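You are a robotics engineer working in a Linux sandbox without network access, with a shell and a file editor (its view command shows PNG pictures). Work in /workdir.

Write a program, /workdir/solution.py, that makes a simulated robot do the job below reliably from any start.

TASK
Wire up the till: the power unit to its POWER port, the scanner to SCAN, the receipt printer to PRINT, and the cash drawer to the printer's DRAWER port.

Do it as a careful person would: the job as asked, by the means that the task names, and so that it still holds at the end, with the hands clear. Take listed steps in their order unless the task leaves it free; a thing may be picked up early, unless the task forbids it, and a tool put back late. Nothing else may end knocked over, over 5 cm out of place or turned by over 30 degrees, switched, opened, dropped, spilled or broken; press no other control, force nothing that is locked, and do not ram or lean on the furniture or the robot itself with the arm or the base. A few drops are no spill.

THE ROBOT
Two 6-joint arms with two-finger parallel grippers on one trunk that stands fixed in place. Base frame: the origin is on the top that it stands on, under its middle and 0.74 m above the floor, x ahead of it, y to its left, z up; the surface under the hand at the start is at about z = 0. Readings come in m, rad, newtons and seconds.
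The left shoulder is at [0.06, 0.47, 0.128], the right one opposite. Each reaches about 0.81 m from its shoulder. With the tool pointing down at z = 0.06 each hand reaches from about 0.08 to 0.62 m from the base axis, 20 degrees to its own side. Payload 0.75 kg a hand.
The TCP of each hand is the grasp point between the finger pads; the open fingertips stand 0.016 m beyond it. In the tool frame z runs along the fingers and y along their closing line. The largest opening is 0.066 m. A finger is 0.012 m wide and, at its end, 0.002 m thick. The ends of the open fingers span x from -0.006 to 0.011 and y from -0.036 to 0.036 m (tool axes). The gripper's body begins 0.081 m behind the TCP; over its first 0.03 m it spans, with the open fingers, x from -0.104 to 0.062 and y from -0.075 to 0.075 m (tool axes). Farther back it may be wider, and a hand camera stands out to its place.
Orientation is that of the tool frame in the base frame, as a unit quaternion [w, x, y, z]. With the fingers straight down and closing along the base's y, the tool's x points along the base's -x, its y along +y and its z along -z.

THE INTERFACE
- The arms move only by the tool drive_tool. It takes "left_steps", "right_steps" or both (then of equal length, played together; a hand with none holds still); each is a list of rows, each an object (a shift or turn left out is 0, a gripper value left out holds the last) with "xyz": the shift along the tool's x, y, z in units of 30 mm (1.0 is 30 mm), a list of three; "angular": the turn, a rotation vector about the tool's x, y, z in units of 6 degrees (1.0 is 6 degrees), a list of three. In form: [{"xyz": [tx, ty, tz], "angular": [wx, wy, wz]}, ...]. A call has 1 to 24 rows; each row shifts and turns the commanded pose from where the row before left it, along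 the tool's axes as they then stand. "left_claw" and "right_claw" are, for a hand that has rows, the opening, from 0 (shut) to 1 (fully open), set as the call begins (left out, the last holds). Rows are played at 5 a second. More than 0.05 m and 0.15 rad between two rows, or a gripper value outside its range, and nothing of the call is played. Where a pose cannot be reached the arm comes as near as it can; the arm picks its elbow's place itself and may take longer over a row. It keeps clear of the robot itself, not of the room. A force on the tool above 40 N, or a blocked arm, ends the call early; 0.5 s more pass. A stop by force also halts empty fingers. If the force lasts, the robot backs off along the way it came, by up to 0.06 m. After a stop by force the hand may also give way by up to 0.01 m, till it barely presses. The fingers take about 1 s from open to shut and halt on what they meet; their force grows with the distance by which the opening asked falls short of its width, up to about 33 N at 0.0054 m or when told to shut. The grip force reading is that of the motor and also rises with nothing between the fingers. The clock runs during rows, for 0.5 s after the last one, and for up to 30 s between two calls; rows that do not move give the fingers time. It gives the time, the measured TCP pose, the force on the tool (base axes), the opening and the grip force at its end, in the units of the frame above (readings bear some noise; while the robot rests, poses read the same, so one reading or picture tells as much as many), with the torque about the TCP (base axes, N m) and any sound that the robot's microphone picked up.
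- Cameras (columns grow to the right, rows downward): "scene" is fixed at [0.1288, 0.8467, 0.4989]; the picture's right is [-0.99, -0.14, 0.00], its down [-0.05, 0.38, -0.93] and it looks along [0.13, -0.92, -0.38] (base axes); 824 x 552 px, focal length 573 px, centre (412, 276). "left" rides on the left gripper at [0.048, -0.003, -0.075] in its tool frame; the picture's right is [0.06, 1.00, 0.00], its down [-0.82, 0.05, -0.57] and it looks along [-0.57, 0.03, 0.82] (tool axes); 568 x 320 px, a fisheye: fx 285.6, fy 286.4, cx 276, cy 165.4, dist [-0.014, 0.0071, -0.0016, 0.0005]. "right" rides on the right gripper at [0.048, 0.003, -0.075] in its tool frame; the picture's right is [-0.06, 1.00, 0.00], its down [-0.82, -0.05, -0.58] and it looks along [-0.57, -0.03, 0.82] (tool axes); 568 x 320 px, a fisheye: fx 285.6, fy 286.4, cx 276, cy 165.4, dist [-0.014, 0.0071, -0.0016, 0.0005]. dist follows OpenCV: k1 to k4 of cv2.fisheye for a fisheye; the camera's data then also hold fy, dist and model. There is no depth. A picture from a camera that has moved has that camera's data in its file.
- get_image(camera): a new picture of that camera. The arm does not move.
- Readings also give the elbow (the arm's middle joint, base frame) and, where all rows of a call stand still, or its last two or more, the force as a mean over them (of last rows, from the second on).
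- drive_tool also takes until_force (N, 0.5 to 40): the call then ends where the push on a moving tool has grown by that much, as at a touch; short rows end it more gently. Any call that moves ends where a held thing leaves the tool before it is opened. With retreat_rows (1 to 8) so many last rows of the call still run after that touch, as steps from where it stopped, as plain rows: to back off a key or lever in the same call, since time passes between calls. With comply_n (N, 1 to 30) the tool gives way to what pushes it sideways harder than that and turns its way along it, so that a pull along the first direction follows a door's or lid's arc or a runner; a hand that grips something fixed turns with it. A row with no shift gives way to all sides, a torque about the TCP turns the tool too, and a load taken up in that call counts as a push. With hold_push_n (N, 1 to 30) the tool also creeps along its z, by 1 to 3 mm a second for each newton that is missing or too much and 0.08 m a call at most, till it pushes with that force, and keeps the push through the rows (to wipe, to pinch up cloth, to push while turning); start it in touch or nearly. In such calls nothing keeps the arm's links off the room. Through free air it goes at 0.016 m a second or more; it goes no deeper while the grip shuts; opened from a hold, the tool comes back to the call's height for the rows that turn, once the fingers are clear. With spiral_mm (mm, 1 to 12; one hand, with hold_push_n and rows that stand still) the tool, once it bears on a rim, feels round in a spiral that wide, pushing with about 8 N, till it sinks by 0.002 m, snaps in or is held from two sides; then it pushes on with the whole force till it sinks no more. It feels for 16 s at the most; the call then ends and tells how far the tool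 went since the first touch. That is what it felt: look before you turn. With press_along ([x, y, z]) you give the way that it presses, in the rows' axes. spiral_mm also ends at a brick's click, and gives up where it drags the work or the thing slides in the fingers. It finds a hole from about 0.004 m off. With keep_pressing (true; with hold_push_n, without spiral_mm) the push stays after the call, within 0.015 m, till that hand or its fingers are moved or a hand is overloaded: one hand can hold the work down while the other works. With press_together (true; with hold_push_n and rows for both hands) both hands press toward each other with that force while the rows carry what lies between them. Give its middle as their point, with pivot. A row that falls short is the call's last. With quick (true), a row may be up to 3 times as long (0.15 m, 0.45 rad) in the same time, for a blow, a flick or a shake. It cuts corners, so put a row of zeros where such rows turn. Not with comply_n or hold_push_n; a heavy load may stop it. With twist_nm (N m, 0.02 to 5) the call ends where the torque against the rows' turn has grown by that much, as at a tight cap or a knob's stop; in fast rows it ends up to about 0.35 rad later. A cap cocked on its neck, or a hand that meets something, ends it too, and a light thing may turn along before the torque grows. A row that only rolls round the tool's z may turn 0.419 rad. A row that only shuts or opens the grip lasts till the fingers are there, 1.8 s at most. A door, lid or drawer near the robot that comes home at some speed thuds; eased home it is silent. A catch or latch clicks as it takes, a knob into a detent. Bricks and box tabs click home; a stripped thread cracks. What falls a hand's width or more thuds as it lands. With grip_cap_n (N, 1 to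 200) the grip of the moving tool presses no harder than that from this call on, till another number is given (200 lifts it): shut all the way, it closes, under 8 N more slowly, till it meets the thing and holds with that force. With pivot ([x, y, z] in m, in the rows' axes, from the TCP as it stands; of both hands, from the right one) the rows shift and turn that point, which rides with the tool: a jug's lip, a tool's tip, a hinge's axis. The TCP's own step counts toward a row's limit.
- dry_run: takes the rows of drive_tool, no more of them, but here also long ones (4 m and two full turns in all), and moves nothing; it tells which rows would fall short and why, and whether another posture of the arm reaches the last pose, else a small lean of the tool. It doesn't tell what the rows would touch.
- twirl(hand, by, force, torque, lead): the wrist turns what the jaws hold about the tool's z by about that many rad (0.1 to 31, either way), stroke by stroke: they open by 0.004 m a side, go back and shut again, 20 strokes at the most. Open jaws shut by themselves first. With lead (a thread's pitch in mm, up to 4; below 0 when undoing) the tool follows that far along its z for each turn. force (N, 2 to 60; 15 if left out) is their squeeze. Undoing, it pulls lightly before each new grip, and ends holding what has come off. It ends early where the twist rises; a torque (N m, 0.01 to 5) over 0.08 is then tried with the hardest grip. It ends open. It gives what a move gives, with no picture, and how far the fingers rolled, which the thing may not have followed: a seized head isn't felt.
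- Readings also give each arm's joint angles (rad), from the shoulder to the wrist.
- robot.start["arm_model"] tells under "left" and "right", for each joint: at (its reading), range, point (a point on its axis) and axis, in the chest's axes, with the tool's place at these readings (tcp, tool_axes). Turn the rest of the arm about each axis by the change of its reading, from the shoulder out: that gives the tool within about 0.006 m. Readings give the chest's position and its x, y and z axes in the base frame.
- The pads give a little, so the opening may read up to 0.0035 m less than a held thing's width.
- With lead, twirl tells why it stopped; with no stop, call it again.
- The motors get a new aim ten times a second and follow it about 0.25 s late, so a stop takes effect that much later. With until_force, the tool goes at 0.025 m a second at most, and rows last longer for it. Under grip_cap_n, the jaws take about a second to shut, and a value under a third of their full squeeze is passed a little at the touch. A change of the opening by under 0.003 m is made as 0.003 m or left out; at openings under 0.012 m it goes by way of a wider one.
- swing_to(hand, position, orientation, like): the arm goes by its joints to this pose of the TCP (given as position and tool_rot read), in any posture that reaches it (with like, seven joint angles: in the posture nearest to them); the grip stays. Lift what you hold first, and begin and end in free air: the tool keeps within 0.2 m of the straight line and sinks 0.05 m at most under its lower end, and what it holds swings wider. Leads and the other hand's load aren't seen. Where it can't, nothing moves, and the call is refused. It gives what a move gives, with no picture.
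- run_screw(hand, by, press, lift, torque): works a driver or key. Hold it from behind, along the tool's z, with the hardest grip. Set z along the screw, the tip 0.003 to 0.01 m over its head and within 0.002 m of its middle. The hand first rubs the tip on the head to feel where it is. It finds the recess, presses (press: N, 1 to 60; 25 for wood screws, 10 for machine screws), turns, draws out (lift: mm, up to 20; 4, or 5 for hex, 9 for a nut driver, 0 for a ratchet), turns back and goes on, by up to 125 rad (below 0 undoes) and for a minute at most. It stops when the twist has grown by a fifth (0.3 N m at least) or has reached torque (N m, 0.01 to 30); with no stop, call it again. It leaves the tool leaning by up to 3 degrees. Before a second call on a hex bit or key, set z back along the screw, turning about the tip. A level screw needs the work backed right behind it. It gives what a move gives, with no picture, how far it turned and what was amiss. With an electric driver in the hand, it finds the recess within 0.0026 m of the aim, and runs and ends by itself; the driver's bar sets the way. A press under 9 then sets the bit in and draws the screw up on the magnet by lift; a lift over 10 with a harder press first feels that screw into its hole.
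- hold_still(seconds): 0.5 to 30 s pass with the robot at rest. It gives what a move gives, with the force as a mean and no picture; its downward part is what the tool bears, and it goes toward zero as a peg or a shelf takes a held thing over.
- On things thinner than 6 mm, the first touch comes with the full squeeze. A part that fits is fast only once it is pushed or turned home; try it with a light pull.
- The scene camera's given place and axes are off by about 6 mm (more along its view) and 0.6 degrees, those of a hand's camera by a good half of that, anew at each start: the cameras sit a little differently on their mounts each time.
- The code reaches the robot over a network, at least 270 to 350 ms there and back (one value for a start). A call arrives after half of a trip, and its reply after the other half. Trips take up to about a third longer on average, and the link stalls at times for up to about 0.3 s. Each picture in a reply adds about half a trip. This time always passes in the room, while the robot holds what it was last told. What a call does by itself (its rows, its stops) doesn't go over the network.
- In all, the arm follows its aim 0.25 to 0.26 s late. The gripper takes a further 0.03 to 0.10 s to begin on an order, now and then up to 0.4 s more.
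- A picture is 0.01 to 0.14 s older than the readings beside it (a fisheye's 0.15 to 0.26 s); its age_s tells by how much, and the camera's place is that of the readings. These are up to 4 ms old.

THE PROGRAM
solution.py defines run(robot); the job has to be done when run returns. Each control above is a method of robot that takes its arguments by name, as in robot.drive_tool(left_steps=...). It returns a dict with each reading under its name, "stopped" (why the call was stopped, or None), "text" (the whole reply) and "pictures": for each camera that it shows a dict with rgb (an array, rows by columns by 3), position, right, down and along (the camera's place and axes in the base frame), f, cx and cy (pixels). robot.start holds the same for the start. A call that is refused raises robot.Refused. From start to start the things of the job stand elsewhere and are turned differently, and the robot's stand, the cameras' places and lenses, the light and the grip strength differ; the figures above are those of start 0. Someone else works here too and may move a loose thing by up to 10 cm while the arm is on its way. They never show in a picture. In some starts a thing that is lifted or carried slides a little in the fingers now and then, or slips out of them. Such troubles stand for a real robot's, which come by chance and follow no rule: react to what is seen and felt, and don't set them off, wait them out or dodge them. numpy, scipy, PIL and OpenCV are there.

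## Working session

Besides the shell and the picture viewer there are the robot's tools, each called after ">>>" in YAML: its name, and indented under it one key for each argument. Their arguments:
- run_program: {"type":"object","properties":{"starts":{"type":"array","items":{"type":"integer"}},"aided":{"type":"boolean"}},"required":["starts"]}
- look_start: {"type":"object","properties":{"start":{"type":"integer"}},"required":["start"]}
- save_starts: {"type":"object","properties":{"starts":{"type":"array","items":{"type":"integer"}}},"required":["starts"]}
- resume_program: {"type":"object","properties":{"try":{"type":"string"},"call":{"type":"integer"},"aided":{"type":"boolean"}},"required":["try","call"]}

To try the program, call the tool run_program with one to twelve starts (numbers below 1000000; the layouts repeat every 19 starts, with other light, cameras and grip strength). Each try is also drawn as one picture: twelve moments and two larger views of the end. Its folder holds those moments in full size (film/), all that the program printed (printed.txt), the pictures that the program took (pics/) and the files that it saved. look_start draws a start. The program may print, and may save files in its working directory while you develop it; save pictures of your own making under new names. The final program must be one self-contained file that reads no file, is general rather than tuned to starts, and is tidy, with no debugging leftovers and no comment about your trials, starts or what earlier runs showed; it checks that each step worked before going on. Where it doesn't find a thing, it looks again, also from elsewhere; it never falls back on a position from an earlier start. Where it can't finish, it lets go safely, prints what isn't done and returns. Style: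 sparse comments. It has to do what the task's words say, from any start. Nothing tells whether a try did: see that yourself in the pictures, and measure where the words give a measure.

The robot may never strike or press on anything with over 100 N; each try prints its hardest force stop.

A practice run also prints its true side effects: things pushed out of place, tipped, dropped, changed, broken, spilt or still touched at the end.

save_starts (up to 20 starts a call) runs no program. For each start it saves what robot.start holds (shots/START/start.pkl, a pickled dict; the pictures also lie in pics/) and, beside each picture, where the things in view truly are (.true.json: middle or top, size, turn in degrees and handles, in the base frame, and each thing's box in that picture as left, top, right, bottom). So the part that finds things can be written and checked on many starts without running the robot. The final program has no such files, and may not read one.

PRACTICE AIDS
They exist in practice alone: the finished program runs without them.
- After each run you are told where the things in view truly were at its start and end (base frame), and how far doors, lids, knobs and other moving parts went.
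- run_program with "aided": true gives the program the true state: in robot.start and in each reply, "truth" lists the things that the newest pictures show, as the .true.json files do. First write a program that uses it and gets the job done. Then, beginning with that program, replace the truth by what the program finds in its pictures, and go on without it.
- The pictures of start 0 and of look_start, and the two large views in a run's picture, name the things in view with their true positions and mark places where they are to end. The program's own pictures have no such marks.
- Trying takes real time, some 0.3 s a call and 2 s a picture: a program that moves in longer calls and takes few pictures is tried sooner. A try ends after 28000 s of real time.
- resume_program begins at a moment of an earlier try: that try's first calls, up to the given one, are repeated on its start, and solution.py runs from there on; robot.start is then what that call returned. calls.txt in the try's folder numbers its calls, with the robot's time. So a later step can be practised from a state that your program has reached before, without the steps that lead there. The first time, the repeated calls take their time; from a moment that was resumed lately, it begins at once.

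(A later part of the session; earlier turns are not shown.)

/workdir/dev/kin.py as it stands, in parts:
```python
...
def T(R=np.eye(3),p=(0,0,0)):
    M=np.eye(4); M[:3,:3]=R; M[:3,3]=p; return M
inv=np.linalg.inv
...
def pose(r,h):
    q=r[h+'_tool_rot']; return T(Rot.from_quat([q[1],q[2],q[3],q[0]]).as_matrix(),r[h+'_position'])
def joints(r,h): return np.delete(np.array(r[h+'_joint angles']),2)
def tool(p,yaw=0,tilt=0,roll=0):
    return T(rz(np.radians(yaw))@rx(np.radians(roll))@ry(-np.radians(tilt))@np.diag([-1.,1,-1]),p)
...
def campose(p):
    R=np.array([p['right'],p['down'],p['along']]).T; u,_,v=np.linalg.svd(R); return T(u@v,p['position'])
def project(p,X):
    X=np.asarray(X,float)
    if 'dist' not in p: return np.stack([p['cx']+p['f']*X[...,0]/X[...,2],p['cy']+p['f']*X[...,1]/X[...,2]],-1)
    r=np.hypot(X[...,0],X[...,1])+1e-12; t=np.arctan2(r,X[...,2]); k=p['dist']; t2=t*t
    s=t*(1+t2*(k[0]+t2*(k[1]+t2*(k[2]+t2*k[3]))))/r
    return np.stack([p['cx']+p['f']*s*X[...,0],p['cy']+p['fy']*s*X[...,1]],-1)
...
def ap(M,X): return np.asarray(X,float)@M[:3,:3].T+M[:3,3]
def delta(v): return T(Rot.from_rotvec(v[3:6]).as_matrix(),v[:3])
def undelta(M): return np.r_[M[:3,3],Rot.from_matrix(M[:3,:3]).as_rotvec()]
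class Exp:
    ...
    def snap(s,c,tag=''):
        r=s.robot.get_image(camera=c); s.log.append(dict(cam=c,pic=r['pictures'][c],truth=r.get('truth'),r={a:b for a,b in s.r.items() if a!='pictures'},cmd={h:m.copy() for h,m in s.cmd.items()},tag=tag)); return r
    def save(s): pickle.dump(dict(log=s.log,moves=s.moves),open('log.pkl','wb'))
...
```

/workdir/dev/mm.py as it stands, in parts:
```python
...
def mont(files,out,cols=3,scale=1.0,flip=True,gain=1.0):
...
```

View /workdir/view/a.jpg

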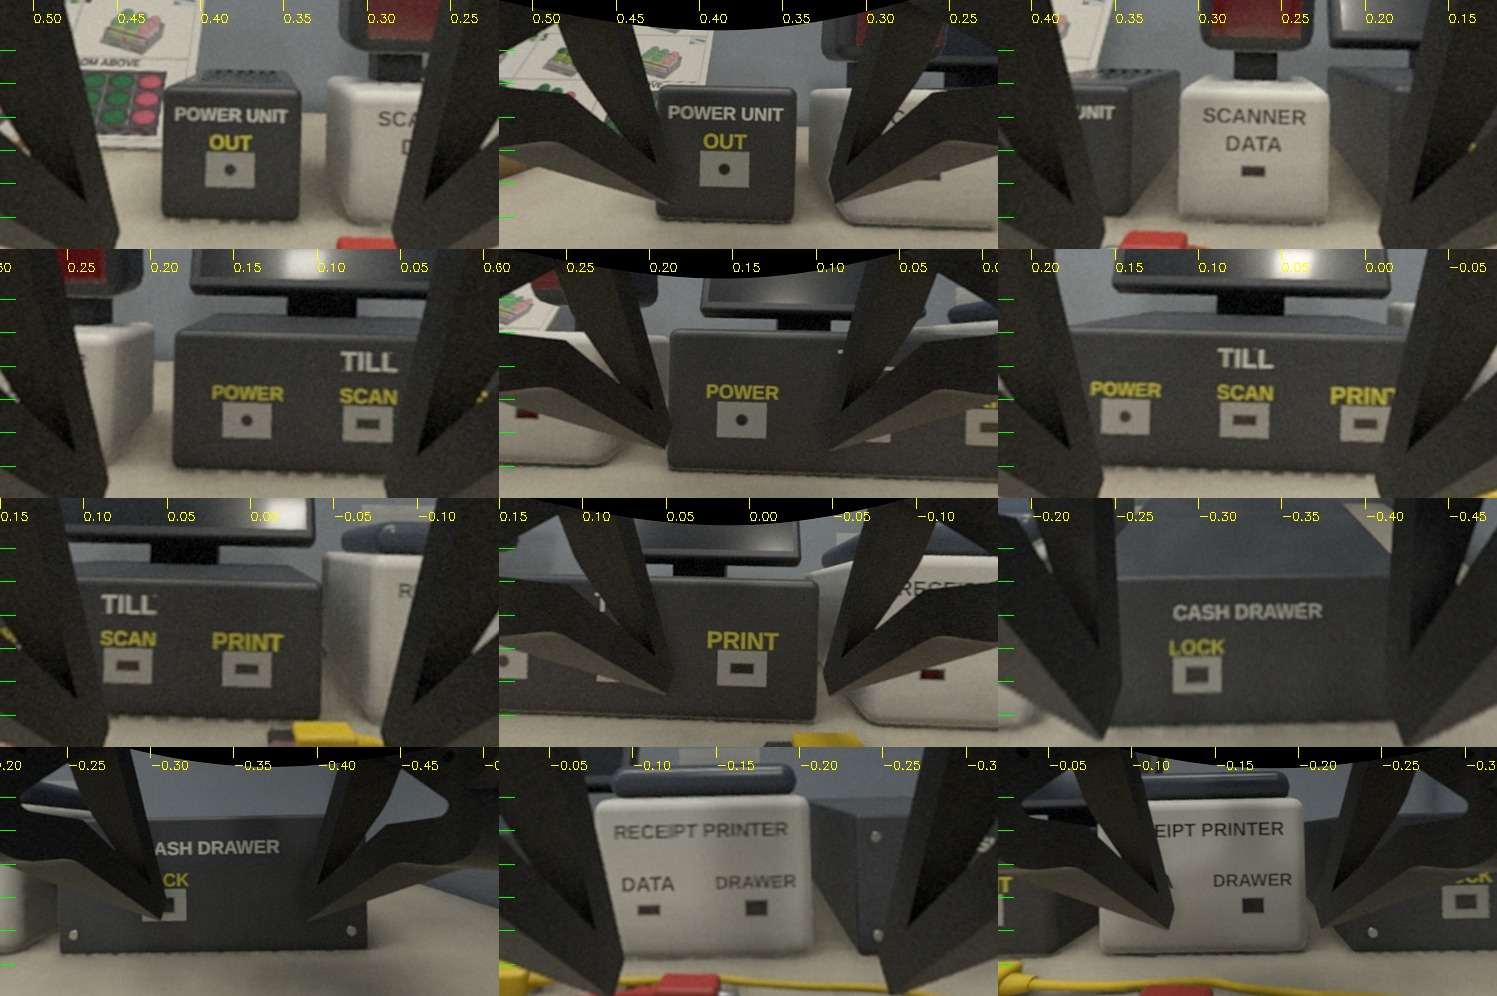

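```bash
cd /workdir; cat > dev/face.py <<'E'
import numpy as np, cv2
from kin import *
def arc(x,y,a,b,t0,t1):
    t=np.radians(np.linspace(t0,t1,13)); return list(zip(x+a*np.cos(t),y+b*np.sin(t)))
GLYPHS={' ':(278,[]),
'A':(722,[[(75,0),(345,688),(377,688),(647,0)],[(190,230),(532,230)]]),
'C':(722,[arc(378,344,265,296,32,328)]),
'D':(722,[[(140,55),(140,633)]+arc(340,344,268,289,90,-90)+[(140,55)]]),
'E':(667,[[(560,633),(140,633),(140,55),(570,55)],[(140,350),(525,350)]]),
'H':(722,[[(140,0),(140,688)],[(583,0),(583,688)],[(140,355),(583,355)]]),
'I':(278,[[(139,0),(139,688)]]),
'K':(722,[[(140,0),(140,688)],[(590,688),(200,300)],[(340,390),(630,0)]]),
'L':(611,[[(140,688),(140,55),(520,55)]]),
'N':(722,[[(130,0),(130,688),(170,688),(555,0),(590,0),(590,688)]]),
'O':(778,[arc(389,344,275,296,0,180)+arc(389,344,275,296,180,360)]),
'P':(667,[[(140,0),(140,633)]+arc(380,465,180,168,90,-90)+[(140,297)]]),
'R':(722,[[(140,0),(140,633)]+arc(410,475,185,158,90,-90)+[(140,317)],[(400,317),(610,0)]]),
'S':(667,[arc(333,500,205,143,15,250)+arc(333,195,222,150,70,-165)]),
'T':(611,[[(305,0),(305,633)],[(70,633),(540,633)]]),
'U':(722,[[(132,688)]+arc(361,270,229,222,180,360)+[(590,688)]]),
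'W':(944,[[(70,688),(255,0),(472,688),(690,0),(874,688)]])}
# name: y, hole w, hole h (0: round), dark device, words (text, y off, z off, width, cap height) in mm
PORTS={
'OUT':dict(y=315,x=0,hole=(6.6,0),dark=1,words=[['OUT',0,17,27,9.5],['POWER UNIT',0,33,70,8.5]]),
'SCANNER':dict(y=200,x=0,hole=(14,6.5),dark=0,words=[['DATA',0,17,35,9.5],['SCANNER',0,33,63,9]]),
'POWER':dict(y=70,x=0,hole=(6.6,0),dark=1,words=[['POWER',0,17,45,8.5]]),
'SCAN':dict(y=0,x=0,hole=(14,6.5),dark=1,words=[['SCAN',0,17,35,8.5],['TILL',0,36.5,35,12]]),
'PRINT':dict(y=-70,x=0,hole=(14,6.5),dark=1,words=[['PRINT',0,17,43,9.5]]),
'PRINTER':dict(y=-184,x=0,hole=(14,6.5),dark=0,words=[['DATA',0,16,33,8.5],['RECEIPT PRINTER',-31,46,105,8.5]]),
'DRAWER':dict(y=-247,x=0,hole=(13,10),dark=0,words=[['DRAWER',0,16,49,7.5]]),
'LOCK':dict(y=-374,x=0,hole=(13,10),dark=1,words=[['LOCK',0,17,35,9],['CASH DRAWER',-30,38,90,8.5]])}
PLATE=[30,22]
RES=0.5; BOX=(55,-90,60,-20)
def draw(P,k=4):
    s=k/RES; im=np.zeros((int((BOX[2]-BOX[3])*s),int((BOX[0]-BOX[1])*s)),'u1'); cells=[]
    def px(y,z): return np.round(16*np.stack([(BOX[0]-np.asarray(y))*s-.5,(BOX[2]-np.asarray(z))*s-.5],-1)).astype('i4')
    def box(w,h,v): cv2.fillConvexPoly(im,px(np.array([1,1,-1,-1])*(w/2-.5/s),np.array([1,-1,-1,1])*(h/2-.5/s)),v,8,4)
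    for text,y,z,w,h in P['words']:
        u=w/sum(GLYPHS[c][0] for c in text); y0=y+w/2; ink=np.zeros_like(im)
        for c in text:
            adv,lines=GLYPHS[c]
            for l in lines:
                l=np.array(l,float); cv2.polylines(ink,[px(y0-l[:,0]*u,z+(l[:,1]/688-.5)*h)],False,255,int(round(122*u*s)),8,4)
            if lines: cells.append((y0-adv*u/2,z,max(adv*u/2+1,4),h/2+1.5))
            y0-=adv*u
        a,b=px([0,0],[z+h/2,z-h/2])[:,1]/16
        ink[:int(round(a+.5))]=0; ink[int(round(b+.5)):]=0; im|=ink
    w,h=P['hole']
    if P['dark']:
        box(*PLATE,255); cells+=[(a*PLATE[0]/2,b*(PLATE[1]/2-1),4.5,4.5) for a in(1,-1) for b in(1,-1)]+[(0,PLATE[1]/2,6,3.5)]
    v=0 if P['dark'] else 255
    if h: box(w,h,v)
    else: cv2.circle(im,px(0,0),int(16*(w/2*s-.5)),v,-1,8,4)
    cells.append((0,0,w/2+3,(h or w)/2+3))
    im=cv2.resize(im.astype('f4')/255,None,fx=1/k,fy=1/k,interpolation=cv2.INTER_AREA)
    return (im if P['dark'] else 1-im),cells
def grid(P,pad=0):
    n=int(pad/RES)
    z=BOX[2]-RES*(np.arange(-n,int((BOX[2]-BOX[3])/RES)+n)+.5); y=BOX[0]-RES*(np.arange(-n,int((BOX[0]-BOX[1])/RES)+n)+.5)
    Z,Y=np.meshgrid(z,y,indexing='ij'); return np.stack([np.full_like(Z,P['x']),Y+P['y'],Z+P.get('z',0)],-1)/1000
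def gray(pic):
    if 'gray' not in pic: pic['gray']=pic['rgb'][...,:2].astype('f4').mean(-1)
    return pic['gray']
def rectify(pic,C,P,pad=0,img=None):
    uv=project(pic,ap(inv(C),grid(P,pad))).astype('f4')
    return cv2.remap(gray(pic) if img is None else img,uv[...,0],uv[...,1],cv2.INTER_CUBIC)
DRAWN={}
def match(pic,C,name,pad,fine=2.0):
    P=PORTS[name]
    if name not in DRAWN: DRAWN[name]=draw(P)
    tpl,cells=DRAWN[name]; o=np.array([P['x'],P['y'],P.get('z',0)])/1000
    c=ap(inv(C),o)
    if np.arctan2(np.hypot(c[0],c[1]),c[2])>1.15 or np.linalg.norm(c)>0.42: return 0,[]
    mm=1000*np.linalg.norm(c)/pic['f']; cosv=max(abs((o-C[:3,3])[0])/np.linalg.norm(c),0.3)
    tpl=cv2.GaussianBlur(tpl,(0,0),0.9*mm/RES/np.sqrt(cosv))
    n=int(pad/RES); R=rectify(pic,C,P,pad); maps=[]
    for y,z,a,b in cells:
        c0,c1=int((BOX[0]-y-a)/RES),int((BOX[0]-y+a)/RES); r0,r1=int((BOX[2]-z-b)/RES),int((BOX[2]-z+b)/RES)
        maps.append(np.nan_to_num(cv2.matchTemplate(R[r0:r1+2*n,c0:c1+2*n],tpl[r0:r1,c0:c1],cv2.TM_CCOEFF_NORMED)))
    maps=np.clip(np.array(maps),-1,1)
    vote=cv2.GaussianBlur((np.clip((maps-0.5)/0.5,0,1)**2).sum(0),(0,0),1.0)
    r,c=np.unravel_index(vote.argmax(),vote.shape); k=int(fine/RES); out=[]
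    for (y,z,a,b),m in zip(cells,maps):
        r0,c0=max(r-k,0),max(c-k,0); w=m[r0:r+k+1,c0:c+k+1]; i,j=np.unravel_index(w.argmax(),w.shape)
        if w[i,j]<0.78 or not(0<i<w.shape[0]-1 and 0<j<w.shape[1]-1): continue
        g=np.array([w[i,j+1]-w[i,j-1],w[i+1,j]-w[i-1,j]])/2
        xy=(w[i+1,j+1]+w[i-1,j-1]-w[i+1,j-1]-w[i-1,j+1])/4
        H=-np.array([[w[i,j+1]+w[i,j-1]-2*w[i,j],xy],[xy,w[i+1,j]+w[i-1,j]-2*w[i,j]]])
        if np.linalg.eigvalsh(H)[0]<1e-3: continue
        d=np.clip(np.linalg.solve(H,g),-1,1)+[c0+j-n,r0+i-n]
        X=o+np.array([0,y,z])/1000; seen=X-np.array([0,d[0],d[1]])*RES/1000
        cov=RES**2*np.linalg.inv(H)*(1.01-w[i,j])*0.02+np.eye(2)*(0.06**2+(0.12*mm)**2)
        ray=ap(inv(C),seen)
        out.append((X,ray/np.linalg.norm(ray),np.linalg.cholesky(np.linalg.inv(cov)).T*1000,name,w[i,j],(y,z)))
    return vote.max(),out
def plane_res(C,X,ray,W):
    d=ray@C[:3,:3].T; hit=C[:3,3]+d*((X[:,0]-C[0,3])/d[:,0])[:,None]
    return np.einsum('nij,nj->ni',W,(hit-X)[:,1:])
def solve(C0,ms,sig=(0.02,0.06),C=None,loose=1.0):
    X,ray,W=(np.array([m[i] for m in ms]) for i in range(3)); W=W/loose
    S=np.repeat(sig,3); v=np.zeros(6) if C is None else undelta(inv(C0)@C)
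    for it in range(12):
        r=plane_res(C0@delta(v),X,ray,W)
        J=np.stack([(plane_res(C0@delta(v+1e-6*e),X,ray,W)-r)/1e-6 for e in np.eye(6)],-1)
        n=np.linalg.norm(r,axis=1); k=max(2.0,np.median(n)*1.2); w=1/(1+(n/k)**2)
        H=np.einsum('n,nia,nib->ab',w,J,J)+np.diag(1/S**2); v=v-np.linalg.solve(H,np.einsum('n,nia,ni->a',w,J,r)+v/S**2)
    return C0@delta(v),np.linalg.inv(H),n
def locate(pic,C0,pad=20,sig=(0.02,0.06)):
    C=C0
    for p,loose in ((pad,4),(4,1),(2.5,1)):
        ms=[]
        for name in PORTS:
            v,m=match(pic,C,name,p)
            if v>(1.6 if p>5 else 0.8): ms+=m
        if len(ms)<4: return None
        C,cov,n=solve(C0,ms,sig,C,loose)
    return C,cov,ms,n
E
cat > dev/v3.py <<'E'
import sys,time; sys.path.insert(0,'/workdir/dev')
from face import *; from mm import mont
np.set_printoptions(suppress=True,precision=2,linewidth=160)
out=[]
for run,row in (('004_start0',(0.385,0.075,0.03)),('004_start18',(0.385,0.075,0.03))):
    D=pickle.load(open(f'runs/{run}/log.pkl','rb'))
    for l in D['log']:
        if l['tag'] not in('face',): continue
        C0=inv(T(p=row))@campose(l['pic']); t=time.time(); r=locate(l['pic'],C0,25)
        if r is None: print('none'); continue
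        C,cov,ms,n=r
        if run=='004_start0': print(l['cam'],l['cmd'][l['cam']][:3,3],len(ms),f'{np.median(n):.1f} {np.median([m[4] for m in ms]):.2f}',1000*(C-C0)[:3,3],Rot.from_matrix(C[:3,:3]@C0[:3,:3].T).as_rotvec(degrees=True),np.degrees(np.sqrt(np.diag(cov))[3:]),f'{time.time()-t:.1f}s')
        out.append(dict(pic=l['pic'],C=C,C0=C0,ms=ms,n=n,run=run,l=l))
pickle.dump(out,open('dev/al.pkl','wb'))
E
python3 dev/v3.py
```

```text
left [0.24 0.37 0.07] 22 2.4 0.97 [-5.28 -1.61 -3.98] [-0.66 -1.79  2.52] [0.5  0.08 0.03] 0.2s
left [0.35 0.37 0.05] 18 2.3 0.95 [-0.32  1.5  -0.41] [-1.06 -0.77  1.85] [0.35 0.53 0.11] 0.1s
left [0.3  0.37 0.06] 18 2.1 0.94 [ 1.91 -5.46  0.54] [-0.85 -0.86  4.16] [0.36 0.54 0.13] 0.1s
left [0.24 0.27 0.07] 15 1.4 0.96 [-2.43  2.26 -3.3 ] [-0.91 -1.56  1.76] [0.86 0.16 0.04] 0.1s
left [0.35 0.27 0.05] 17 2.2 0.96 [ 1.44  5.56 -0.65] [-1.26 -0.91  0.53] [0.42 0.12 0.04] 0.1s
left [0.3  0.27 0.06] 16 1.8 0.97 [ 1.31 10.6  -2.09] [-1.59 -0.86 -1.  ] [0.71 0.17 0.15] 0.1s
left [0.24 0.14 0.07] 25 5.2 0.96 [11.12 -8.75 23.14] [-0.39  5.54  3.29] [0.35 0.31 0.05] 0.2s
left [0.35 0.14 0.05] 14 2.1 0.96 [-0.61 -9.71  3.46] [-0.07  0.2   4.52] [0.76 0.16 0.06] 0.1s
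left [0.3  0.14 0.06] 21 5.7 0.95 [ 8.99 -5.98 16.63] [-0.61  5.07  2.86] [0.26 0.14 0.08] 0.1s
left [0.24 0.07 0.07] 33 5.0 0.94 [14.85 -0.29 23.41] [-1.26  6.09  1.31] [0.34 0.13 0.04] 0.2s
left [0.35 0.07 0.05] 13 1.1 0.96 [1.53 1.55 8.14] [-1.69  2.62  0.11] [0.57 0.13 0.04] 0.2s
left [0.3  0.07 0.06] 24 5.5 0.94 [ 8.36 -3.97 15.43] [-1.    5.55  2.24] [0.31 0.2  0.07] 0.2s
left [0.24 0.   0.07] 25 4.2 0.94 [ 8.05  9.82 20.26] [-2.16  4.73 -1.07] [0.36 0.33 0.05] 0.2s
left [0.35 0.   0.05] 14 2.1 0.97 [ 4.51  4.13 10.68] [-2.14  4.06 -0.78] [0.48 0.14 0.05] 0.1s
left [0.3  0.   0.06] 25 4.4 0.96 [ 1.94  7.83 11.29] [-2.32  2.61 -1.58] [0.24 0.22 0.06] 0.1s
right [ 0.28 -0.33  0.14] 28 2.3 0.96 [0.56 7.53 8.76] [-0.63  0.63 -1.72] [0.16 0.06 0.02] 0.1s
right [ 0.35 -0.36  0.05] 12 4.0 0.92 [-5.6   6.72  1.  ] [ 0.23  1.13 -0.39] [0.4  0.16 0.04] 0.1s
right [ 0.3  -0.36  0.06] 19 2.1 0.94 [-13.68  13.98   9.37] [ 0.21  2.86 -3.44] [0.45 0.57 0.17] 0.1s
right [ 0.24 -0.17  0.07] 30 3.1 0.94 [  2.89 -12.99 -28.66] [ 1.84 -6.09  3.49] [0.44 0.09 0.03] 0.2s
right [ 0.35 -0.17  0.05] 19 1.4 0.95 [ -2.71  -0.97 -15.24] [ 1.19 -4.52  0.27] [0.85 0.18 0.08] 0.1s
right [ 0.3  -0.17  0.06] 24 5.3 0.94 [ -1.14 -11.06  -7.25] [ 2.47 -1.31  3.87] [0.29 0.1  0.07] 0.1s
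right [ 0.24 -0.05  0.07] 18 4.5 0.95 [-21.5  -19.87 -16.45] [ 2.72 -4.48  4.47] [0.65 0.07 0.03] 0.2s
right [ 0.35 -0.05  0.05] 22 4.4 0.94 [-4.29  2.87  4.99] [1.18 2.87 0.06] [0.24 0.03 0.02] 0.1s
right [ 0.3  -0.05  0.06] 11 1.0 0.95 [-14.17   3.13   6.75] [ 0.82  2.2  -0.97] [0.58 0.61 0.18] 0.1s
right [0.24 0.02 0.07] 28 4.5 0.95 [ 0.19  0.89 15.54] [1.63 3.96 0.64] [0.36 0.04 0.02] 0.2s
right [0.35 0.02 0.05] 21 5.4 0.95 [ 0.54  5.14 13.12] [ 0.92  6.49 -0.45] [0.28 0.09 0.03] 0.2s
right [0.3  0.02 0.06] 27 6.5 0.96 [-1.11  3.22  7.07] [1.45 2.65 0.47] [0.24 0.03 0.07] 0.1s
none
none
none
none
none
none
```

```bash
cd /workdir; cat > dev/ba.py <<'E'
import sys,time,copy; sys.path.insert(0,'/workdir/dev')
import face
from face import *; from mm import mont
from scipy.optimize import least_squares
from scipy.sparse import lil_matrix
np.set_printoptions(suppress=True,precision=2,linewidth=160)
V=[]
for run,row in (('004_start0',(0.385,0.075,0.03)),('004_start18',(0.385,0.035,0.03))):
    D=pickle.load(open(f'runs/{run}/log.pkl','rb'))
    for l in D['log']:
        if l['tag']=='face': V.append(dict(pic=l['pic'],C0=inv(T(p=row))@campose(l['pic']),l=l,run=run))
names=list(PORTS)
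def owner(name,y,z):
    P=PORTS[name]
    for k,w in enumerate(P['words']):
        if abs(z-w[2])<1e-6: return k
    return -1
for rnd in range(4):
    face.DRAWN.clear(); G=[]
    for v in V:
        if 'C' in v:
            ms=[]
            for nm in PORTS:
                s,m=match(v['pic'],v['C'],nm,7)
                if s>1.5: ms+=m
            if len(ms)<6: continue
            v['ms']=ms
        else:
            r=locate(v['pic'],v['C0'],25)
            if r is None: continue
            v['C'],_,v['ms'],_=r
        G.append(v)
    NP=len(names)*9+2
    for v in G:
        v['X'],v['ray'],v['W']=(np.array([m[i] for m in v['ms']]) for i in range(3))
        A=np.zeros((len(v['ms']),3,NP))
        for i,m in enumerate(v['ms']):
            b=names.index(m[3])*9; y,z=m[5]; A[i,:,b:b+3]=np.eye(3); k=owner(m[3],y,z)
            if k>=0:
                w=PORTS[m[3]]['words'][k]; A[i,1,b+3+3*k]=1; A[i,2,b+4+3*k]=1; A[i,1,b+5+3*k]=(y-w[1])/w[3]
            elif abs(z)>1:
                A[i,1,-2]=np.sign(y)/2; A[i,2,-1]=np.sign(z)/2
        v['A']=A/1000
    def f(x):
        m=x[:NP]; out=[]
        for i,v in enumerate(G):
            C=v['C']@delta(x[NP+6*i:NP+6*i+6]*[.001,.001,.001,.01,.01,.01])
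            out+= [plane_res(C,v['X']+v['A']@m,v['ray'],v['W']).ravel(), undelta(inv(v['C0'])@C)/np.repeat([0.015,0.05],3)]
        cur=np.array([[PORTS[n]['x'],PORTS[n]['y'],PORTS[n].get('z',0)] for n in names])+m[:-2].reshape(-1,9)[:,:3]
        out+=[m/5,cur[:,0]/1.0,cur[:,2]/0.5,cur[3]*100,[(cur[2,1]-cur[4,1]-SP)*100]]
        return np.concatenate(out)
    SP=float(sys.argv[1])
    x0=np.zeros(NP+6*len(G)); S=lil_matrix((len(f(x0)),len(x0))); S[:,:NP]=1; k=0
    for i,v in enumerate(G): n=2*len(v['ms'])+6; S[k:k+n,NP+6*i:NP+6*i+6]=1; k+=n
    x=x0
    for it in range(4):
        r=f(x); w=np.ones(len(r)); w[:k]=1/np.sqrt(1+(r[:k]/(2.5 if rnd or it>1 else 10))**2)
        J=np.zeros((len(r),len(x)))
        for j in range(NP): e=np.zeros(len(x)); e[j]=1e-4; J[:,j]=(f(x+e)-r)/1e-4
        Sd=S.toarray()>0
        for j in range(6):
            e=np.zeros(len(x)); e[NP+j::6]=1e-4; J[:,NP+j::6]=((f(x+e)-r)/1e-4)[:,None]*Sd[:,NP+j::6]
        x=x-np.linalg.lstsq(J*w[:,None],r*w,rcond=None)[0]
    print(len(G),'median',np.median(abs(f(x))))
    for i,v in enumerate(G): v['C']=v['C']@delta(x[NP+6*i:NP+6*i+6]*[.001,.001,.001,.01,.01,.01])
    for n,m in zip(names,x[:NP-2].reshape(-1,9)):
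        P=PORTS[n]; P['x']+=m[0]; P['y']+=m[1]; P['z']=P.get('z',0)+m[2]
        for k,w in enumerate(P['words']): w[1]+=m[3+3*k]; w[2]+=m[4+3*k]; w[3]+=m[5+3*k]
    PLATE[0]+=x[NP-2]; PLATE[1]+=x[NP-1]
for n,P in PORTS.items(): print(n,np.array([P['x'],P['y'],P['z']]),[(w[0],*np.round(w[1:],2).tolist()) for w in P['words']])
print(PLATE)
pickle.dump((PORTS,PLATE,G),open('dev/ba.pkl','wb'))
ims=[]
for n,P in PORTS.items():
    acc=[]
    for v in G:
        d=np.linalg.norm(v['C'][:3,3]-[0,P['y']/1000,0]); k=sum(m[3]==n for m in v['ms'])
        if d<0.2 and k>=len(draw(P)[1])*0.6:
            R=rectify(v['pic'],v['C'],P); acc.append(R)
    M=np.median(acc,0); t=draw(P)[0]; M=np.clip((M-np.percentile(M,2))/(np.percentile(M,99.5)-np.percentile(M,2)),0,1)
    im=(255*np.dstack([M]*3)).astype('u1'); im=cv2.resize(im,None,fx=3,fy=3,interpolation=cv2.INTER_CUBIC)
    e=cv2.Canny((cv2.resize(t,None,fx=3,fy=3)>0.5).astype('u1')*255,50,100); im[e>0]=(0,0,255)
    ims.append(im[:,:570] if n not in('PRINTER','LOCK') else im[:,180:750])
mont(ims,'view/a.jpg',3,1,flip=False)
E
time python3 dev/ba.py 140
```

```text
34 median 0.41465688869372663
38 median 0.3858310953083878
38 median 0.39984863289316297
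38 median 0.39066168841219456
OUT [ -0.09 309.03  -0.15] [('OUT', 0.17, 15.77, 24.99, 9.5), ('POWER UNIT', 0.12, 31.73, 65.93, 8.5)]
SCANNER [ -0.08 194.5   -0.11] [('DATA', -0.08, 15.96, 32.64, 9.5), ('SCANNER', 0.09, 31.89, 60.28, 9.0)]
POWER [ 0.07 69.97 -0.02] [('POWER', 0.05, 16.0, 41.78, 8.5)]
SCAN [ 0.  0. -0.] [('SCAN', 0.12, 16.16, 33.09, 8.5), ('TILL', 0.19, 36.48, 32.84, 12.0)]
PRINT [ -0.04 -70.03   0.01] [('PRINT', 0.04, 16.16, 41.6, 9.5)]
PRINTER [  -0.65 -177.28    0.36] [('DATA', -0.07, 16.05, 32.58, 8.5), ('RECEIPT PRINTER', -32.94, 48.0, 106.92, 8.5)]
DRAWER [  -0.79 -243.19    0.41] [('DRAWER', 0.07, 16.03, 49.36, 7.5)]
LOCK [  -1.09 -374.95    0.54] [('LOCK', 0.15, 16.03, 33.32, 9.0), ('CASH DRAWER', -30.05, 36.1, 88.43, 8.5)]
[np.float64(28.367509061918163), np.float64(19.971957506473494)]
real	0m15.934s
user	0m17.052s
sys	0m1.094s
```

View /workdir/view/a.jpg

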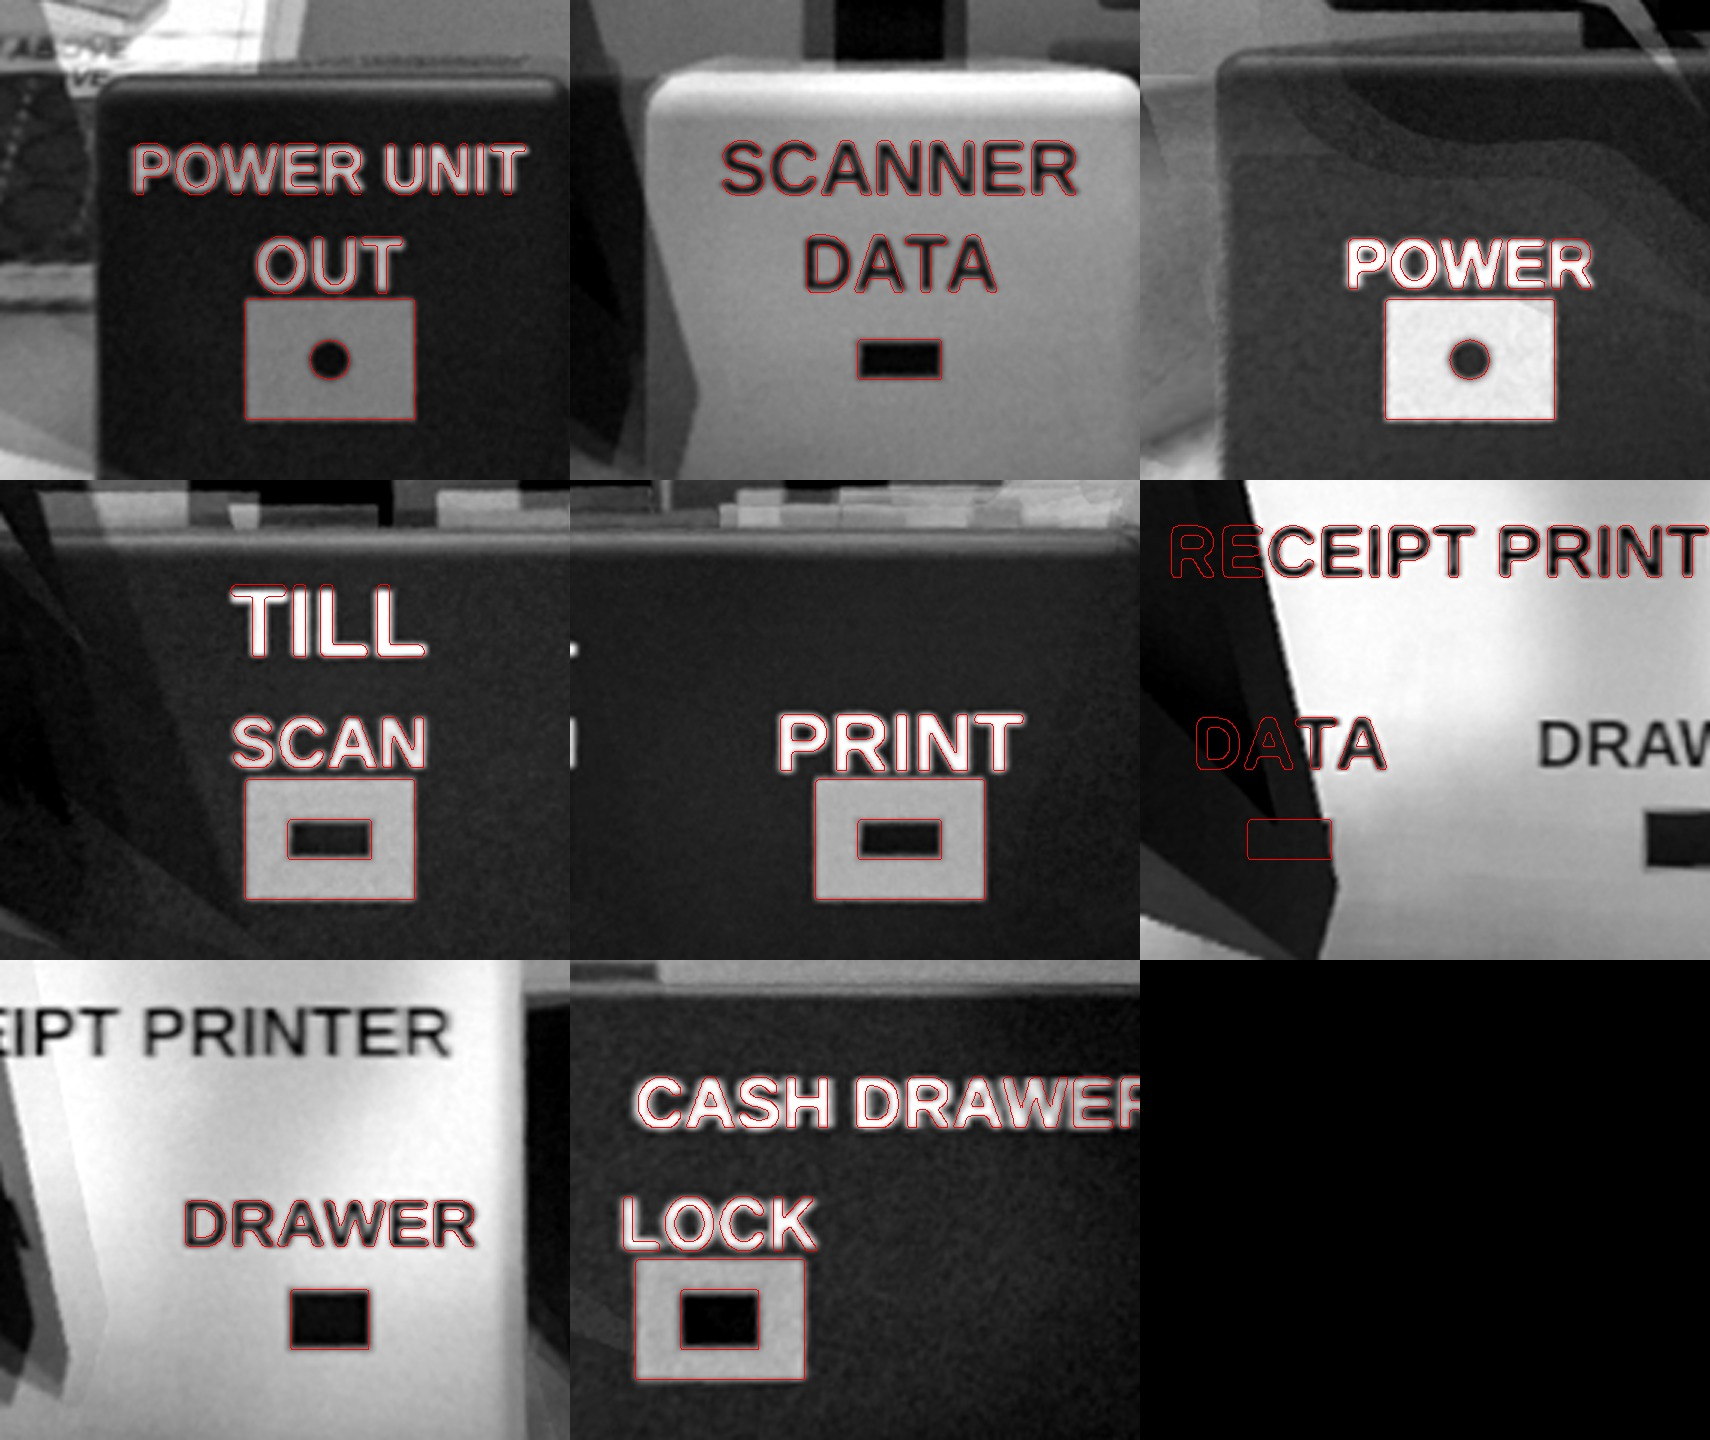

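```bash
cd /workdir; python3 - <<'E'
import re
s=open('dev/face.py').read()
a=s.index("PORTS={"); b=s.index("RES=0.5")
s=s[:a]+'''PORTS={
'OUT':dict(y=310,x=0,hole=(6.5,0),dark=1,words=[['OUT',0,16,25],['POWER UNIT',0,32,66]]),
'SCANNER':dict(y=195,x=0,hole=(13.5,6),dark=0,words=[['DATA',0,16,32.6],['SCANNER',0,32,60.3]]),
'POWER':dict(y=70,x=0,hole=(6.5,0),dark=1,words=[['POWER',0,16,41.8]]),
'SCAN':dict(y=0,x=0,hole=(13.5,6),dark=1,words=[['SCAN',0,16,33.1],['TILL',0,36.3,32.8]]),
'PRINT':dict(y=-70,x=0,hole=(13.5,6),dark=1,words=[['PRINT',0,16,41.6]]),
'PRINTER':dict(y=-177,x=0,hole=(13.5,6),dark=0,words=[['DATA',0,16,32.6],['RECEIPT PRINTER',-33,48,106.9]]),
'DRAWER':dict(y=-243,x=0,hole=(13,9.5),dark=0,words=[['DRAWER',0,16,49.4]]),
'LOCK':dict(y=-375,x=0,hole=(13,9.5),dark=1,words=[['LOCK',0,16,33.3],['CASH DRAWER',-30,36,88.4]])}
PLATE=[28.2,20]
'''+s[b:]
s=s.replace("for text,y,z,w,h in P['words']:\n        u=w/sum(GLYPHS[c][0] for c in text);","for text,y,z,w in P['words']:\n        u=w/sum(GLYPHS[c][0] for c in text); h=688*u;")
open('dev/face.py','w').write(s)
E
cat > dev/em.py <<'E'
import sys,time; sys.path.insert(0,'/workdir/dev')
from face import *
from scipy.optimize import least_squares
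np.set_printoptions(suppress=True,precision=2,linewidth=170)
V=[]
for run,row in (('004_start0',(0.385,0.075,0.03)),('004_start18',(0.385,0.035,0.03))):
    D=pickle.load(open(f'runs/{run}/log.pkl','rb'))
    for l in D['log']:
        if l['tag'] not in('face','hyst'): continue
        C0=inv(T(p=row))@campose(l['pic']); r=locate(l['pic'],C0,25)
        if r is None: print('none'); continue
        C,cov,ms,n=r
        V.append(dict(run=run,h=l['cam'],C=C,cov=cov,C0=C0,row=row,q=joints(l['r'],l['cam']),M=pose(l['r'],l['cam']),tag=l['tag'],cmd=l['cmd'][l['cam']]))
        if run=='004_start0' and (l['cam']=='left' or l['tag']=='face'):
            K=inv(V[-1]['M'])@campose(l['pic']); Mt=T(p=row)@C@inv(K)
            print(l['cam'][0],1000*l['cmd'][l['cam']][:3,3],len(ms),f'{np.median(n):.1f}',1000*(Mt-V[-1]['M'])[:3,3],Rot.from_matrix(C[:3,:3]@C0[:3,:3].T).as_rotvec(degrees=True),np.degrees(np.sqrt(np.diag(cov))[3:]))
pickle.dump(V,open('dev/em.pkl','wb'))
E
python3 dev/em.py
```

```text
l [245. 370.  70.] 24 0.9 [ 7.12  1.49 -1.02] [-1.16 -0.3   1.12] [0.42 0.07 0.02]
l [345. 370.  50.] 18 0.8 [ 6.57  0.25 -0.42] [-1.12  0.32  1.29] [0.29 0.44 0.09]
l [305. 370.  60.] 18 0.8 [ 6.4   1.29 -0.09] [-1.17 -0.39  1.07] [0.32 0.45 0.1 ]
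l [245. 270.  70.] 19 0.8 [7.01 0.79 0.37] [-1.25  0.15  1.23] [0.64 0.11 0.02]
l [345. 270.  50.] 19 1.0 [ 6.32  0.44 -0.01] [-1.29  0.39  1.03] [0.27 0.03 0.02]
l [305. 270.  60.] 17 1.0 [ 7.02 -0.15  0.1 ] [-1.21  0.8   1.15] [0.38 0.05 0.07]
l [245. 140.  70.] 25 1.1 [6.39 0.16 0.01] [-1.23 -0.19  1.52] [0.36 0.33 0.05]
l [345. 140.  50.] 17 0.8 [ 6.04  0.32 -0.02] [-1.33 -0.27  1.14] [0.33 0.02 0.02]
l [305. 140.  60.] 21 0.7 [6.02 0.98 0.39] [-1.36 -0.33  1.01] [0.22 0.12 0.07]
l [245.  70.  70.] 34 1.3 [6.77 0.27 0.43] [-1.24  0.08  1.41] [0.36 0.12 0.03]
l [345.  70.  50.] 15 1.1 [5.55 0.37 0.02] [-1.36  0.09  0.98] [0.52 0.08 0.04]
l [305.  70.  60.] 24 1.1 [ 6.3  -0.67  0.72] [-1.17  0.8   1.5 ] [0.3  0.17 0.06]
l [245.   0.  70.] 26 1.1 [6.39 1.02 0.87] [-1.31  0.15  1.19] [0.33 0.05 0.03]
l [345.   0.  50.] 15 0.5 [ 5.56  0.59 -0.5 ] [-1.38 -0.58  1.11] [0.31 0.1  0.03]
l [305.   0.  60.] 25 1.0 [5.42 1.21 0.29] [-1.25 -0.39  1.08] [0.21 0.22 0.06]
l [325. 100.  50.] 22 1.2 [ 6.09  0.68 -0.28] [-1.42 -0.11  0.96] [0.42 0.27 0.04]
l [325. 102.  50.] 23 1.1 [ 6.03  0.39 -0.32] [-1.39 -0.37  0.98] [0.41 0.26 0.04]
l [325. 104.  50.] 23 1.3 [6.06 0.52 0.01] [-1.41 -0.05  1.09] [0.4  0.25 0.04]
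l [325. 108.  50.] 26 1.2 [ 6.21  0.29 -0.07] [-1.33 -0.04  1.13] [0.33 0.03 0.03]
l [325. 112.  50.] 26 1.1 [ 6.16  0.28 -0.21] [-1.37 -0.08  1.15] [0.31 0.03 0.03]
l [325. 110.  50.] 26 1.2 [ 6.13  0.33 -0.13] [-1.33 -0.02  1.15] [0.31 0.03 0.03]
l [325. 108.  50.] 26 1.0 [ 6.01  0.24 -0.29] [-1.33 -0.19  1.13] [0.3  0.03 0.03]
l [325. 104.  50.] 26 1.1 [ 6.12  0.39 -0.02] [-1.35  0.06  1.14] [0.31 0.03 0.03]
l [325. 100.  50.] 24 1.1 [6.38 0.43 0.12] [-1.36  0.07  1.13] [0.32 0.03 0.03]
l [325. 100.  52.] 24 1.0 [ 6.41  0.32 -0.02] [-1.35 -0.07  1.19] [0.32 0.03 0.03]
l [325. 100.  56.] 24 1.2 [6.28 0.3  0.04] [-1.32  0.    1.2 ] [0.33 0.04 0.03]
l [325. 100.  54.] 24 1.2 [6.31 0.31 0.14] [-1.32  0.06  1.16] [0.32 0.04 0.03]
l [325. 100.  50.] 22 1.1 [ 6.03  0.51 -0.06] [-1.43 -0.32  1.08] [0.37 0.26 0.04]
l [329. 100.  50.] 22 1.1 [ 6.1   0.69 -0.36] [-1.41 -0.25  0.97] [0.36 0.26 0.04]
l [333. 100.  50.] 22 1.0 [ 6.09  0.28 -0.25] [-1.34 -0.17  1.14] [0.35 0.11 0.04]
l [329. 100.  50.] 22 1.1 [ 5.92  0.27 -0.1 ] [-1.38 -0.22  1.02] [0.36 0.12 0.04]
r [ 275.1 -330.3  136.9] 33 1.6 [-0.33  1.03 -0.91] [ 0.21 -1.78 -0.87] [0.14 0.05 0.01]
r [ 345. -360.   50.] 21 1.5 [-7.    4.61 -3.59] [ 1.17 -0.2   0.52] [0.25 0.06 0.02]
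r [ 305. -360.   60.] 25 1.6 [-6.04  3.34 -2.98] [ 1.22 -0.39  0.61] [0.23 0.03 0.06]
r [ 245. -170.   70.] 34 1.1 [-4.21  3.83 -2.68] [ 1.38 -0.16  0.58] [0.26 0.05 0.02]
r [ 345. -170.   50.] 35 1.1 [-5.51  4.03 -2.68] [1.2  0.44 0.57] [0.13 0.02 0.01]
r [ 305. -170.   60.] 25 0.8 [-4.24  4.94 -2.61] [ 1.28 -0.1   0.57] [0.23 0.08 0.06]
r [245. -50.  70.] 27 0.7 [-4.54  4.25 -3.04] [ 1.35 -0.69  0.27] [0.23 0.02 0.02]
r [345. -50.  50.] 23 1.3 [-4.65  4.2  -2.75] [1.28 0.02 0.48] [0.17 0.03 0.02]
r [305. -50.  60.] 14 1.0 [-5.55  3.35 -2.57] [1.26 0.22 0.5 ] [0.4  0.17 0.09]
r [245.  20.  70.] 30 1.3 [-3.71  4.24 -0.71] [1.36 0.01 0.21] [0.36 0.04 0.02]
r [345.  20.  50.] 24 1.0 [-4.44  4.31 -2.83] [ 1.29 -0.59  0.38] [0.26 0.03 0.02]
r [305.  20.  60.] 27 1.0 [-3.43  5.06 -2.59] [ 1.28 -0.67  0.29] [0.24 0.03 0.07]
none
none
none
none
none
none
none
none
none
none
none
none
none
none
none
none
none
none
none
none
none
none
none
none
none
none
none
none
none
none
none
none
none
```

```bash
cd /workdir; cat > solution.py <<'E'
import sys; sys.path.insert(0,'/workdir/dev')
from face import *
def run(robot):
    E=Exp(robot); h='left'
    E.go('right',tool([0.30,-0.3,0.25],0,0),quiet=True)
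    c=np.array([0.224,0.18,0]); yaw=81; d=rz(np.radians(yaw))[:,0]
    E.go(h,tool(c+[0,0,0.2],yaw/2,20),quiet=True)
    E.go(h,tool(c+[0,0,0.12],yaw,0),quiet=True); E.snap(h,'above')
    E.go(h,tool(c+[0,0,0.06],yaw,10),quiet=True); E.snap(h,'above')
    E.go(h,tool(c-0.03*d+[0,0,0.05],yaw,40),left_claw=0.5,wait=2); E.snap(h,'near')
    E.go(h,tool(c-0.008*d+[0,0,0.035],yaw,40),wait=1); E.snap(h,'near')
    for z in (0.028,0.024,0.020,0.016,0.012,0.008):
        E.go(h,tool(c-0.008*d+[0,0,z],yaw,40),wait=2); E.snap(h,'down')
    E.go(h,tool(c-0.008*d+[0,0,0.018],yaw,40),wait=2); E.snap(h,'down')
    r=E.go(h,E.cmd[h],left_claw=0,wait=6); E.snap(h,'held'); print(r['left_finger_force'])
    E.go(h,tool(c-0.008*d+[0,0,0.07],yaw,40),wait=1); E.snap(h,'held'); E.snap('scene','held')
    E.go(h,tool([0.27,0.22,0.07],0,40),wait=1); E.snap(h,'held'); E.snap('scene','held')
    r=E.go(h,tool([0.32,0.27,0.04],0,40),wait=1); r=E.snap(h,'held')
    for t in r['truth']: print(t['name'],t['centre'],t.get('yaw'),t.get('tilt'))
    E.save()
E
```

```text
(no output)
```

>>> run_program:
  starts: [0]
  aided: true

```text
start 0: the program ran to its end; ended at 39 s after 34 calls; force stops 0; side effects: wj blue lead a is still touched; picture: runs/005_start0/film.png
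truly, at the start (base frame, m): red lead middle [0.338, 0.09, 0.003]; red plug middle [0.338, 0.315, 0.008], turned 0.0 degrees; red plug middle [0.332, -0.134, 0.008], turned 176.0 degrees; yellow lead middle [0.334, -0.257, 0.003]; yellow plug middle [0.35, -0.033, 0.008], turned 3.0 degrees; yellow plug middle [0.309, -0.481, 0.008], turned 175.0 degrees; blue lead middle [0.259, -0.041, 0.003]; blue plug middle [0.224, 0.18, 0.008], turned 9.0 degrees; blue plug middle [0.295, -0.262, 0.008], turned -171.0 degrees; black lead middle [0.178, -0.15, 0.003]; black plug middle [0.15, 0.072, 0.008], turned 7.0 degrees; black plug middle [0.206, -0.372, 0.008], turned -173.0 degrees
truly, at the end (base frame, m): red lead middle [0.338, 0.09, 0.003]; red plug middle [0.338, 0.315, 0.008], turned 0.0 degrees; red plug middle [0.332, -0.134, 0.008], turned 176.0 degrees; yellow lead middle [0.334, -0.257, 0.003]; yellow plug middle [0.35, -0.033, 0.008], turned 3.0 degrees; yellow plug middle [0.309, -0.481, 0.008], turned 175.0 degrees; blue lead middle [0.257, 0.096, 0.009]; blue plug middle [0.334, 0.265, 0.033], turned -89.0 degrees; blue plug middle [0.267, -0.125, 0.008], turned -175.0 degrees; black lead middle [0.178, -0.15, 0.003]; black plug middle [0.15, 0.072, 0.008], turned 7.0 degrees; black plug middle [0.206, -0.372, 0.008], turned -173.0 degrees; front fence middle [0.338, 0.594, 0.029], turned 0.0 degrees; fittings block middle [0.338, 0.642, 0.01], turned -90.0 degrees; lane divider middle [0.368, 0.642, 0.038], turned -90.0 degrees
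left [0.2193 0.1504 0.05  ] err [-0.2  0.5  1.9] dq [-1 -9  5  3 -4 -2] F [-1.9, 6.1, 0.1] gap 0.0329 11.3
left [0.2227 0.1721 0.035 ] err [-1.2 -1.6 -2.9] dq [ 3 10 -7  2  2 -4] F [0.9, -6.1, -1.6] gap 0.0329 13.0
left [0.2227 0.1721 0.028 ] err [-0.4 -2.7  1.6] dq [ 3 -3 -7  2 -1 -4] F [1.1, -2.6, 0.3] gap 0.0329 14.9
left [0.2227 0.1721 0.024 ] err [-0.2 -3.   3.7] dq [  3 -11  -4   2  -2  -3] F [0.6, -0.7, 1.8] gap 0.0329 16.9
left [0.2227 0.1721 0.02  ] err [-0.1 -3.2  3.9] dq [  3 -11  -4   2  -2  -3] F [0.1, 0.9, 1.4] gap 0.0329 18.9
left [0.2227 0.1721 0.016 ] err [ 0.1 -3.7  4.1] dq [  3 -10  -6   2   0  -4] F [-0.1, -0.5, 1.3] gap 0.0329 20.8
left [0.2227 0.1721 0.012 ] err [ 0.1 -3.7  6.6] dq [  3 -14  -8   2   5  -5] F [-1.3, -1.1, 9.6] gap 0.0329 22.7
left [0.2227 0.1721 0.008 ] err [ 0.2 -3.7 10.6] dq [  3 -23  -9   0  14  -7] F [-0.9, -1.1, 14.3] gap 0.0333 24.7
left [0.2227 0.1721 0.018 ] err [-0.2 -2.9  1.1] dq [ 3 -2 -5  0 -5  0] F [-0.2, -0.4, 1.0] gap 0.0329 26.6
left [0.2227 0.1721 0.018 ] err [-0.3 -2.6  1.1] dq [ 3 -2 -3  0 -4  0] F [0.6, -1.3, 1.6] gap 0.0157 29.7
33.1
left [0.2227 0.1721 0.07  ] err [-2.2  2.5 -7.5] dq [  3  13  13   2 -10   1] F [0.4, -0.9, -3.8] gap 0.0157 31.6
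left [0.27 0.22 0.07] err [-1.7 -1.3 -0.5] dq [ 7  2 -1  1  1 10] F [0.9, -3.9, -2.2] gap 0.0157 36.0
left [0.32 0.27 0.04] err [ 1.  -3.7  4.2] dq [ 1 -8 -7  5 -4 -4] F [-0.1, -1.3, 2.0] gap 0.0157 38.6
red lead [0.338, 0.09, 0.003] None None
red plug [0.338, 0.315, 0.008] 0.0 90
red plug [0.332, -0.134, 0.008] 176.0 90
yellow lead [0.334, -0.257, 0.003] None None
yellow plug [0.35, -0.033, 0.008] 3.0 90
yellow plug [0.309, -0.481, 0.008] 175.0 90
blue lead [0.257, 0.096, 0.009] None None
blue plug [0.334, 0.265, 0.033] -89.0 91
blue plug [0.267, -0.125, 0.008] -175.0 90
black lead [0.178, -0.15, 0.003] None None
black plug [0.15, 0.072, 0.008] 7.0 90
black plug [0.206, -0.372, 0.008] -173.0 90
front fence [0.338, 0.594, 0.029] 0.0 0
fittings block [0.338, 0.642, 0.01] -90.0 0
lane divider [0.368, 0.642, 0.038] -90.0 0
```

```bash
cd /workdir; cat > dev/vl.py <<'E'
import sys,glob; sys.path.insert(0,'/workdir/dev')
from kin import *; from mm import mont; import cv2
run=sys.argv[1]; D=pickle.load(open(f'runs/{run}/log.pkl','rb')); ims=[]
crop=eval(sys.argv[4])
for i in (map(int,sys.argv[5:]) if sys.argv[5:] else range(len(D['log']))):
    l=D['log'][i]; im=l['pic']['rgb'][...,::-1].copy()
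    if l['cam']=='scene': im=cv2.resize(im[200:520,100:668],(568,320))
    else: im=im[::-1,::-1]
    if crop: im=im[crop[1]:crop[3],crop[0]:crop[2]]
    im=im.copy(); cv2.putText(im,str(i),(2,12),0,0.4,(0,255,255)); ims.append(im)
mont(ims,'view/a.jpg',int(sys.argv[2]),float(sys.argv[3]),flip=False,gain=1.3)
E
python3 dev/vl.py $(ls runs | tail -1) 3 1 None 0 1 2 3 6 9 11 12 13 14 15 16
```

```text
(no output)
```

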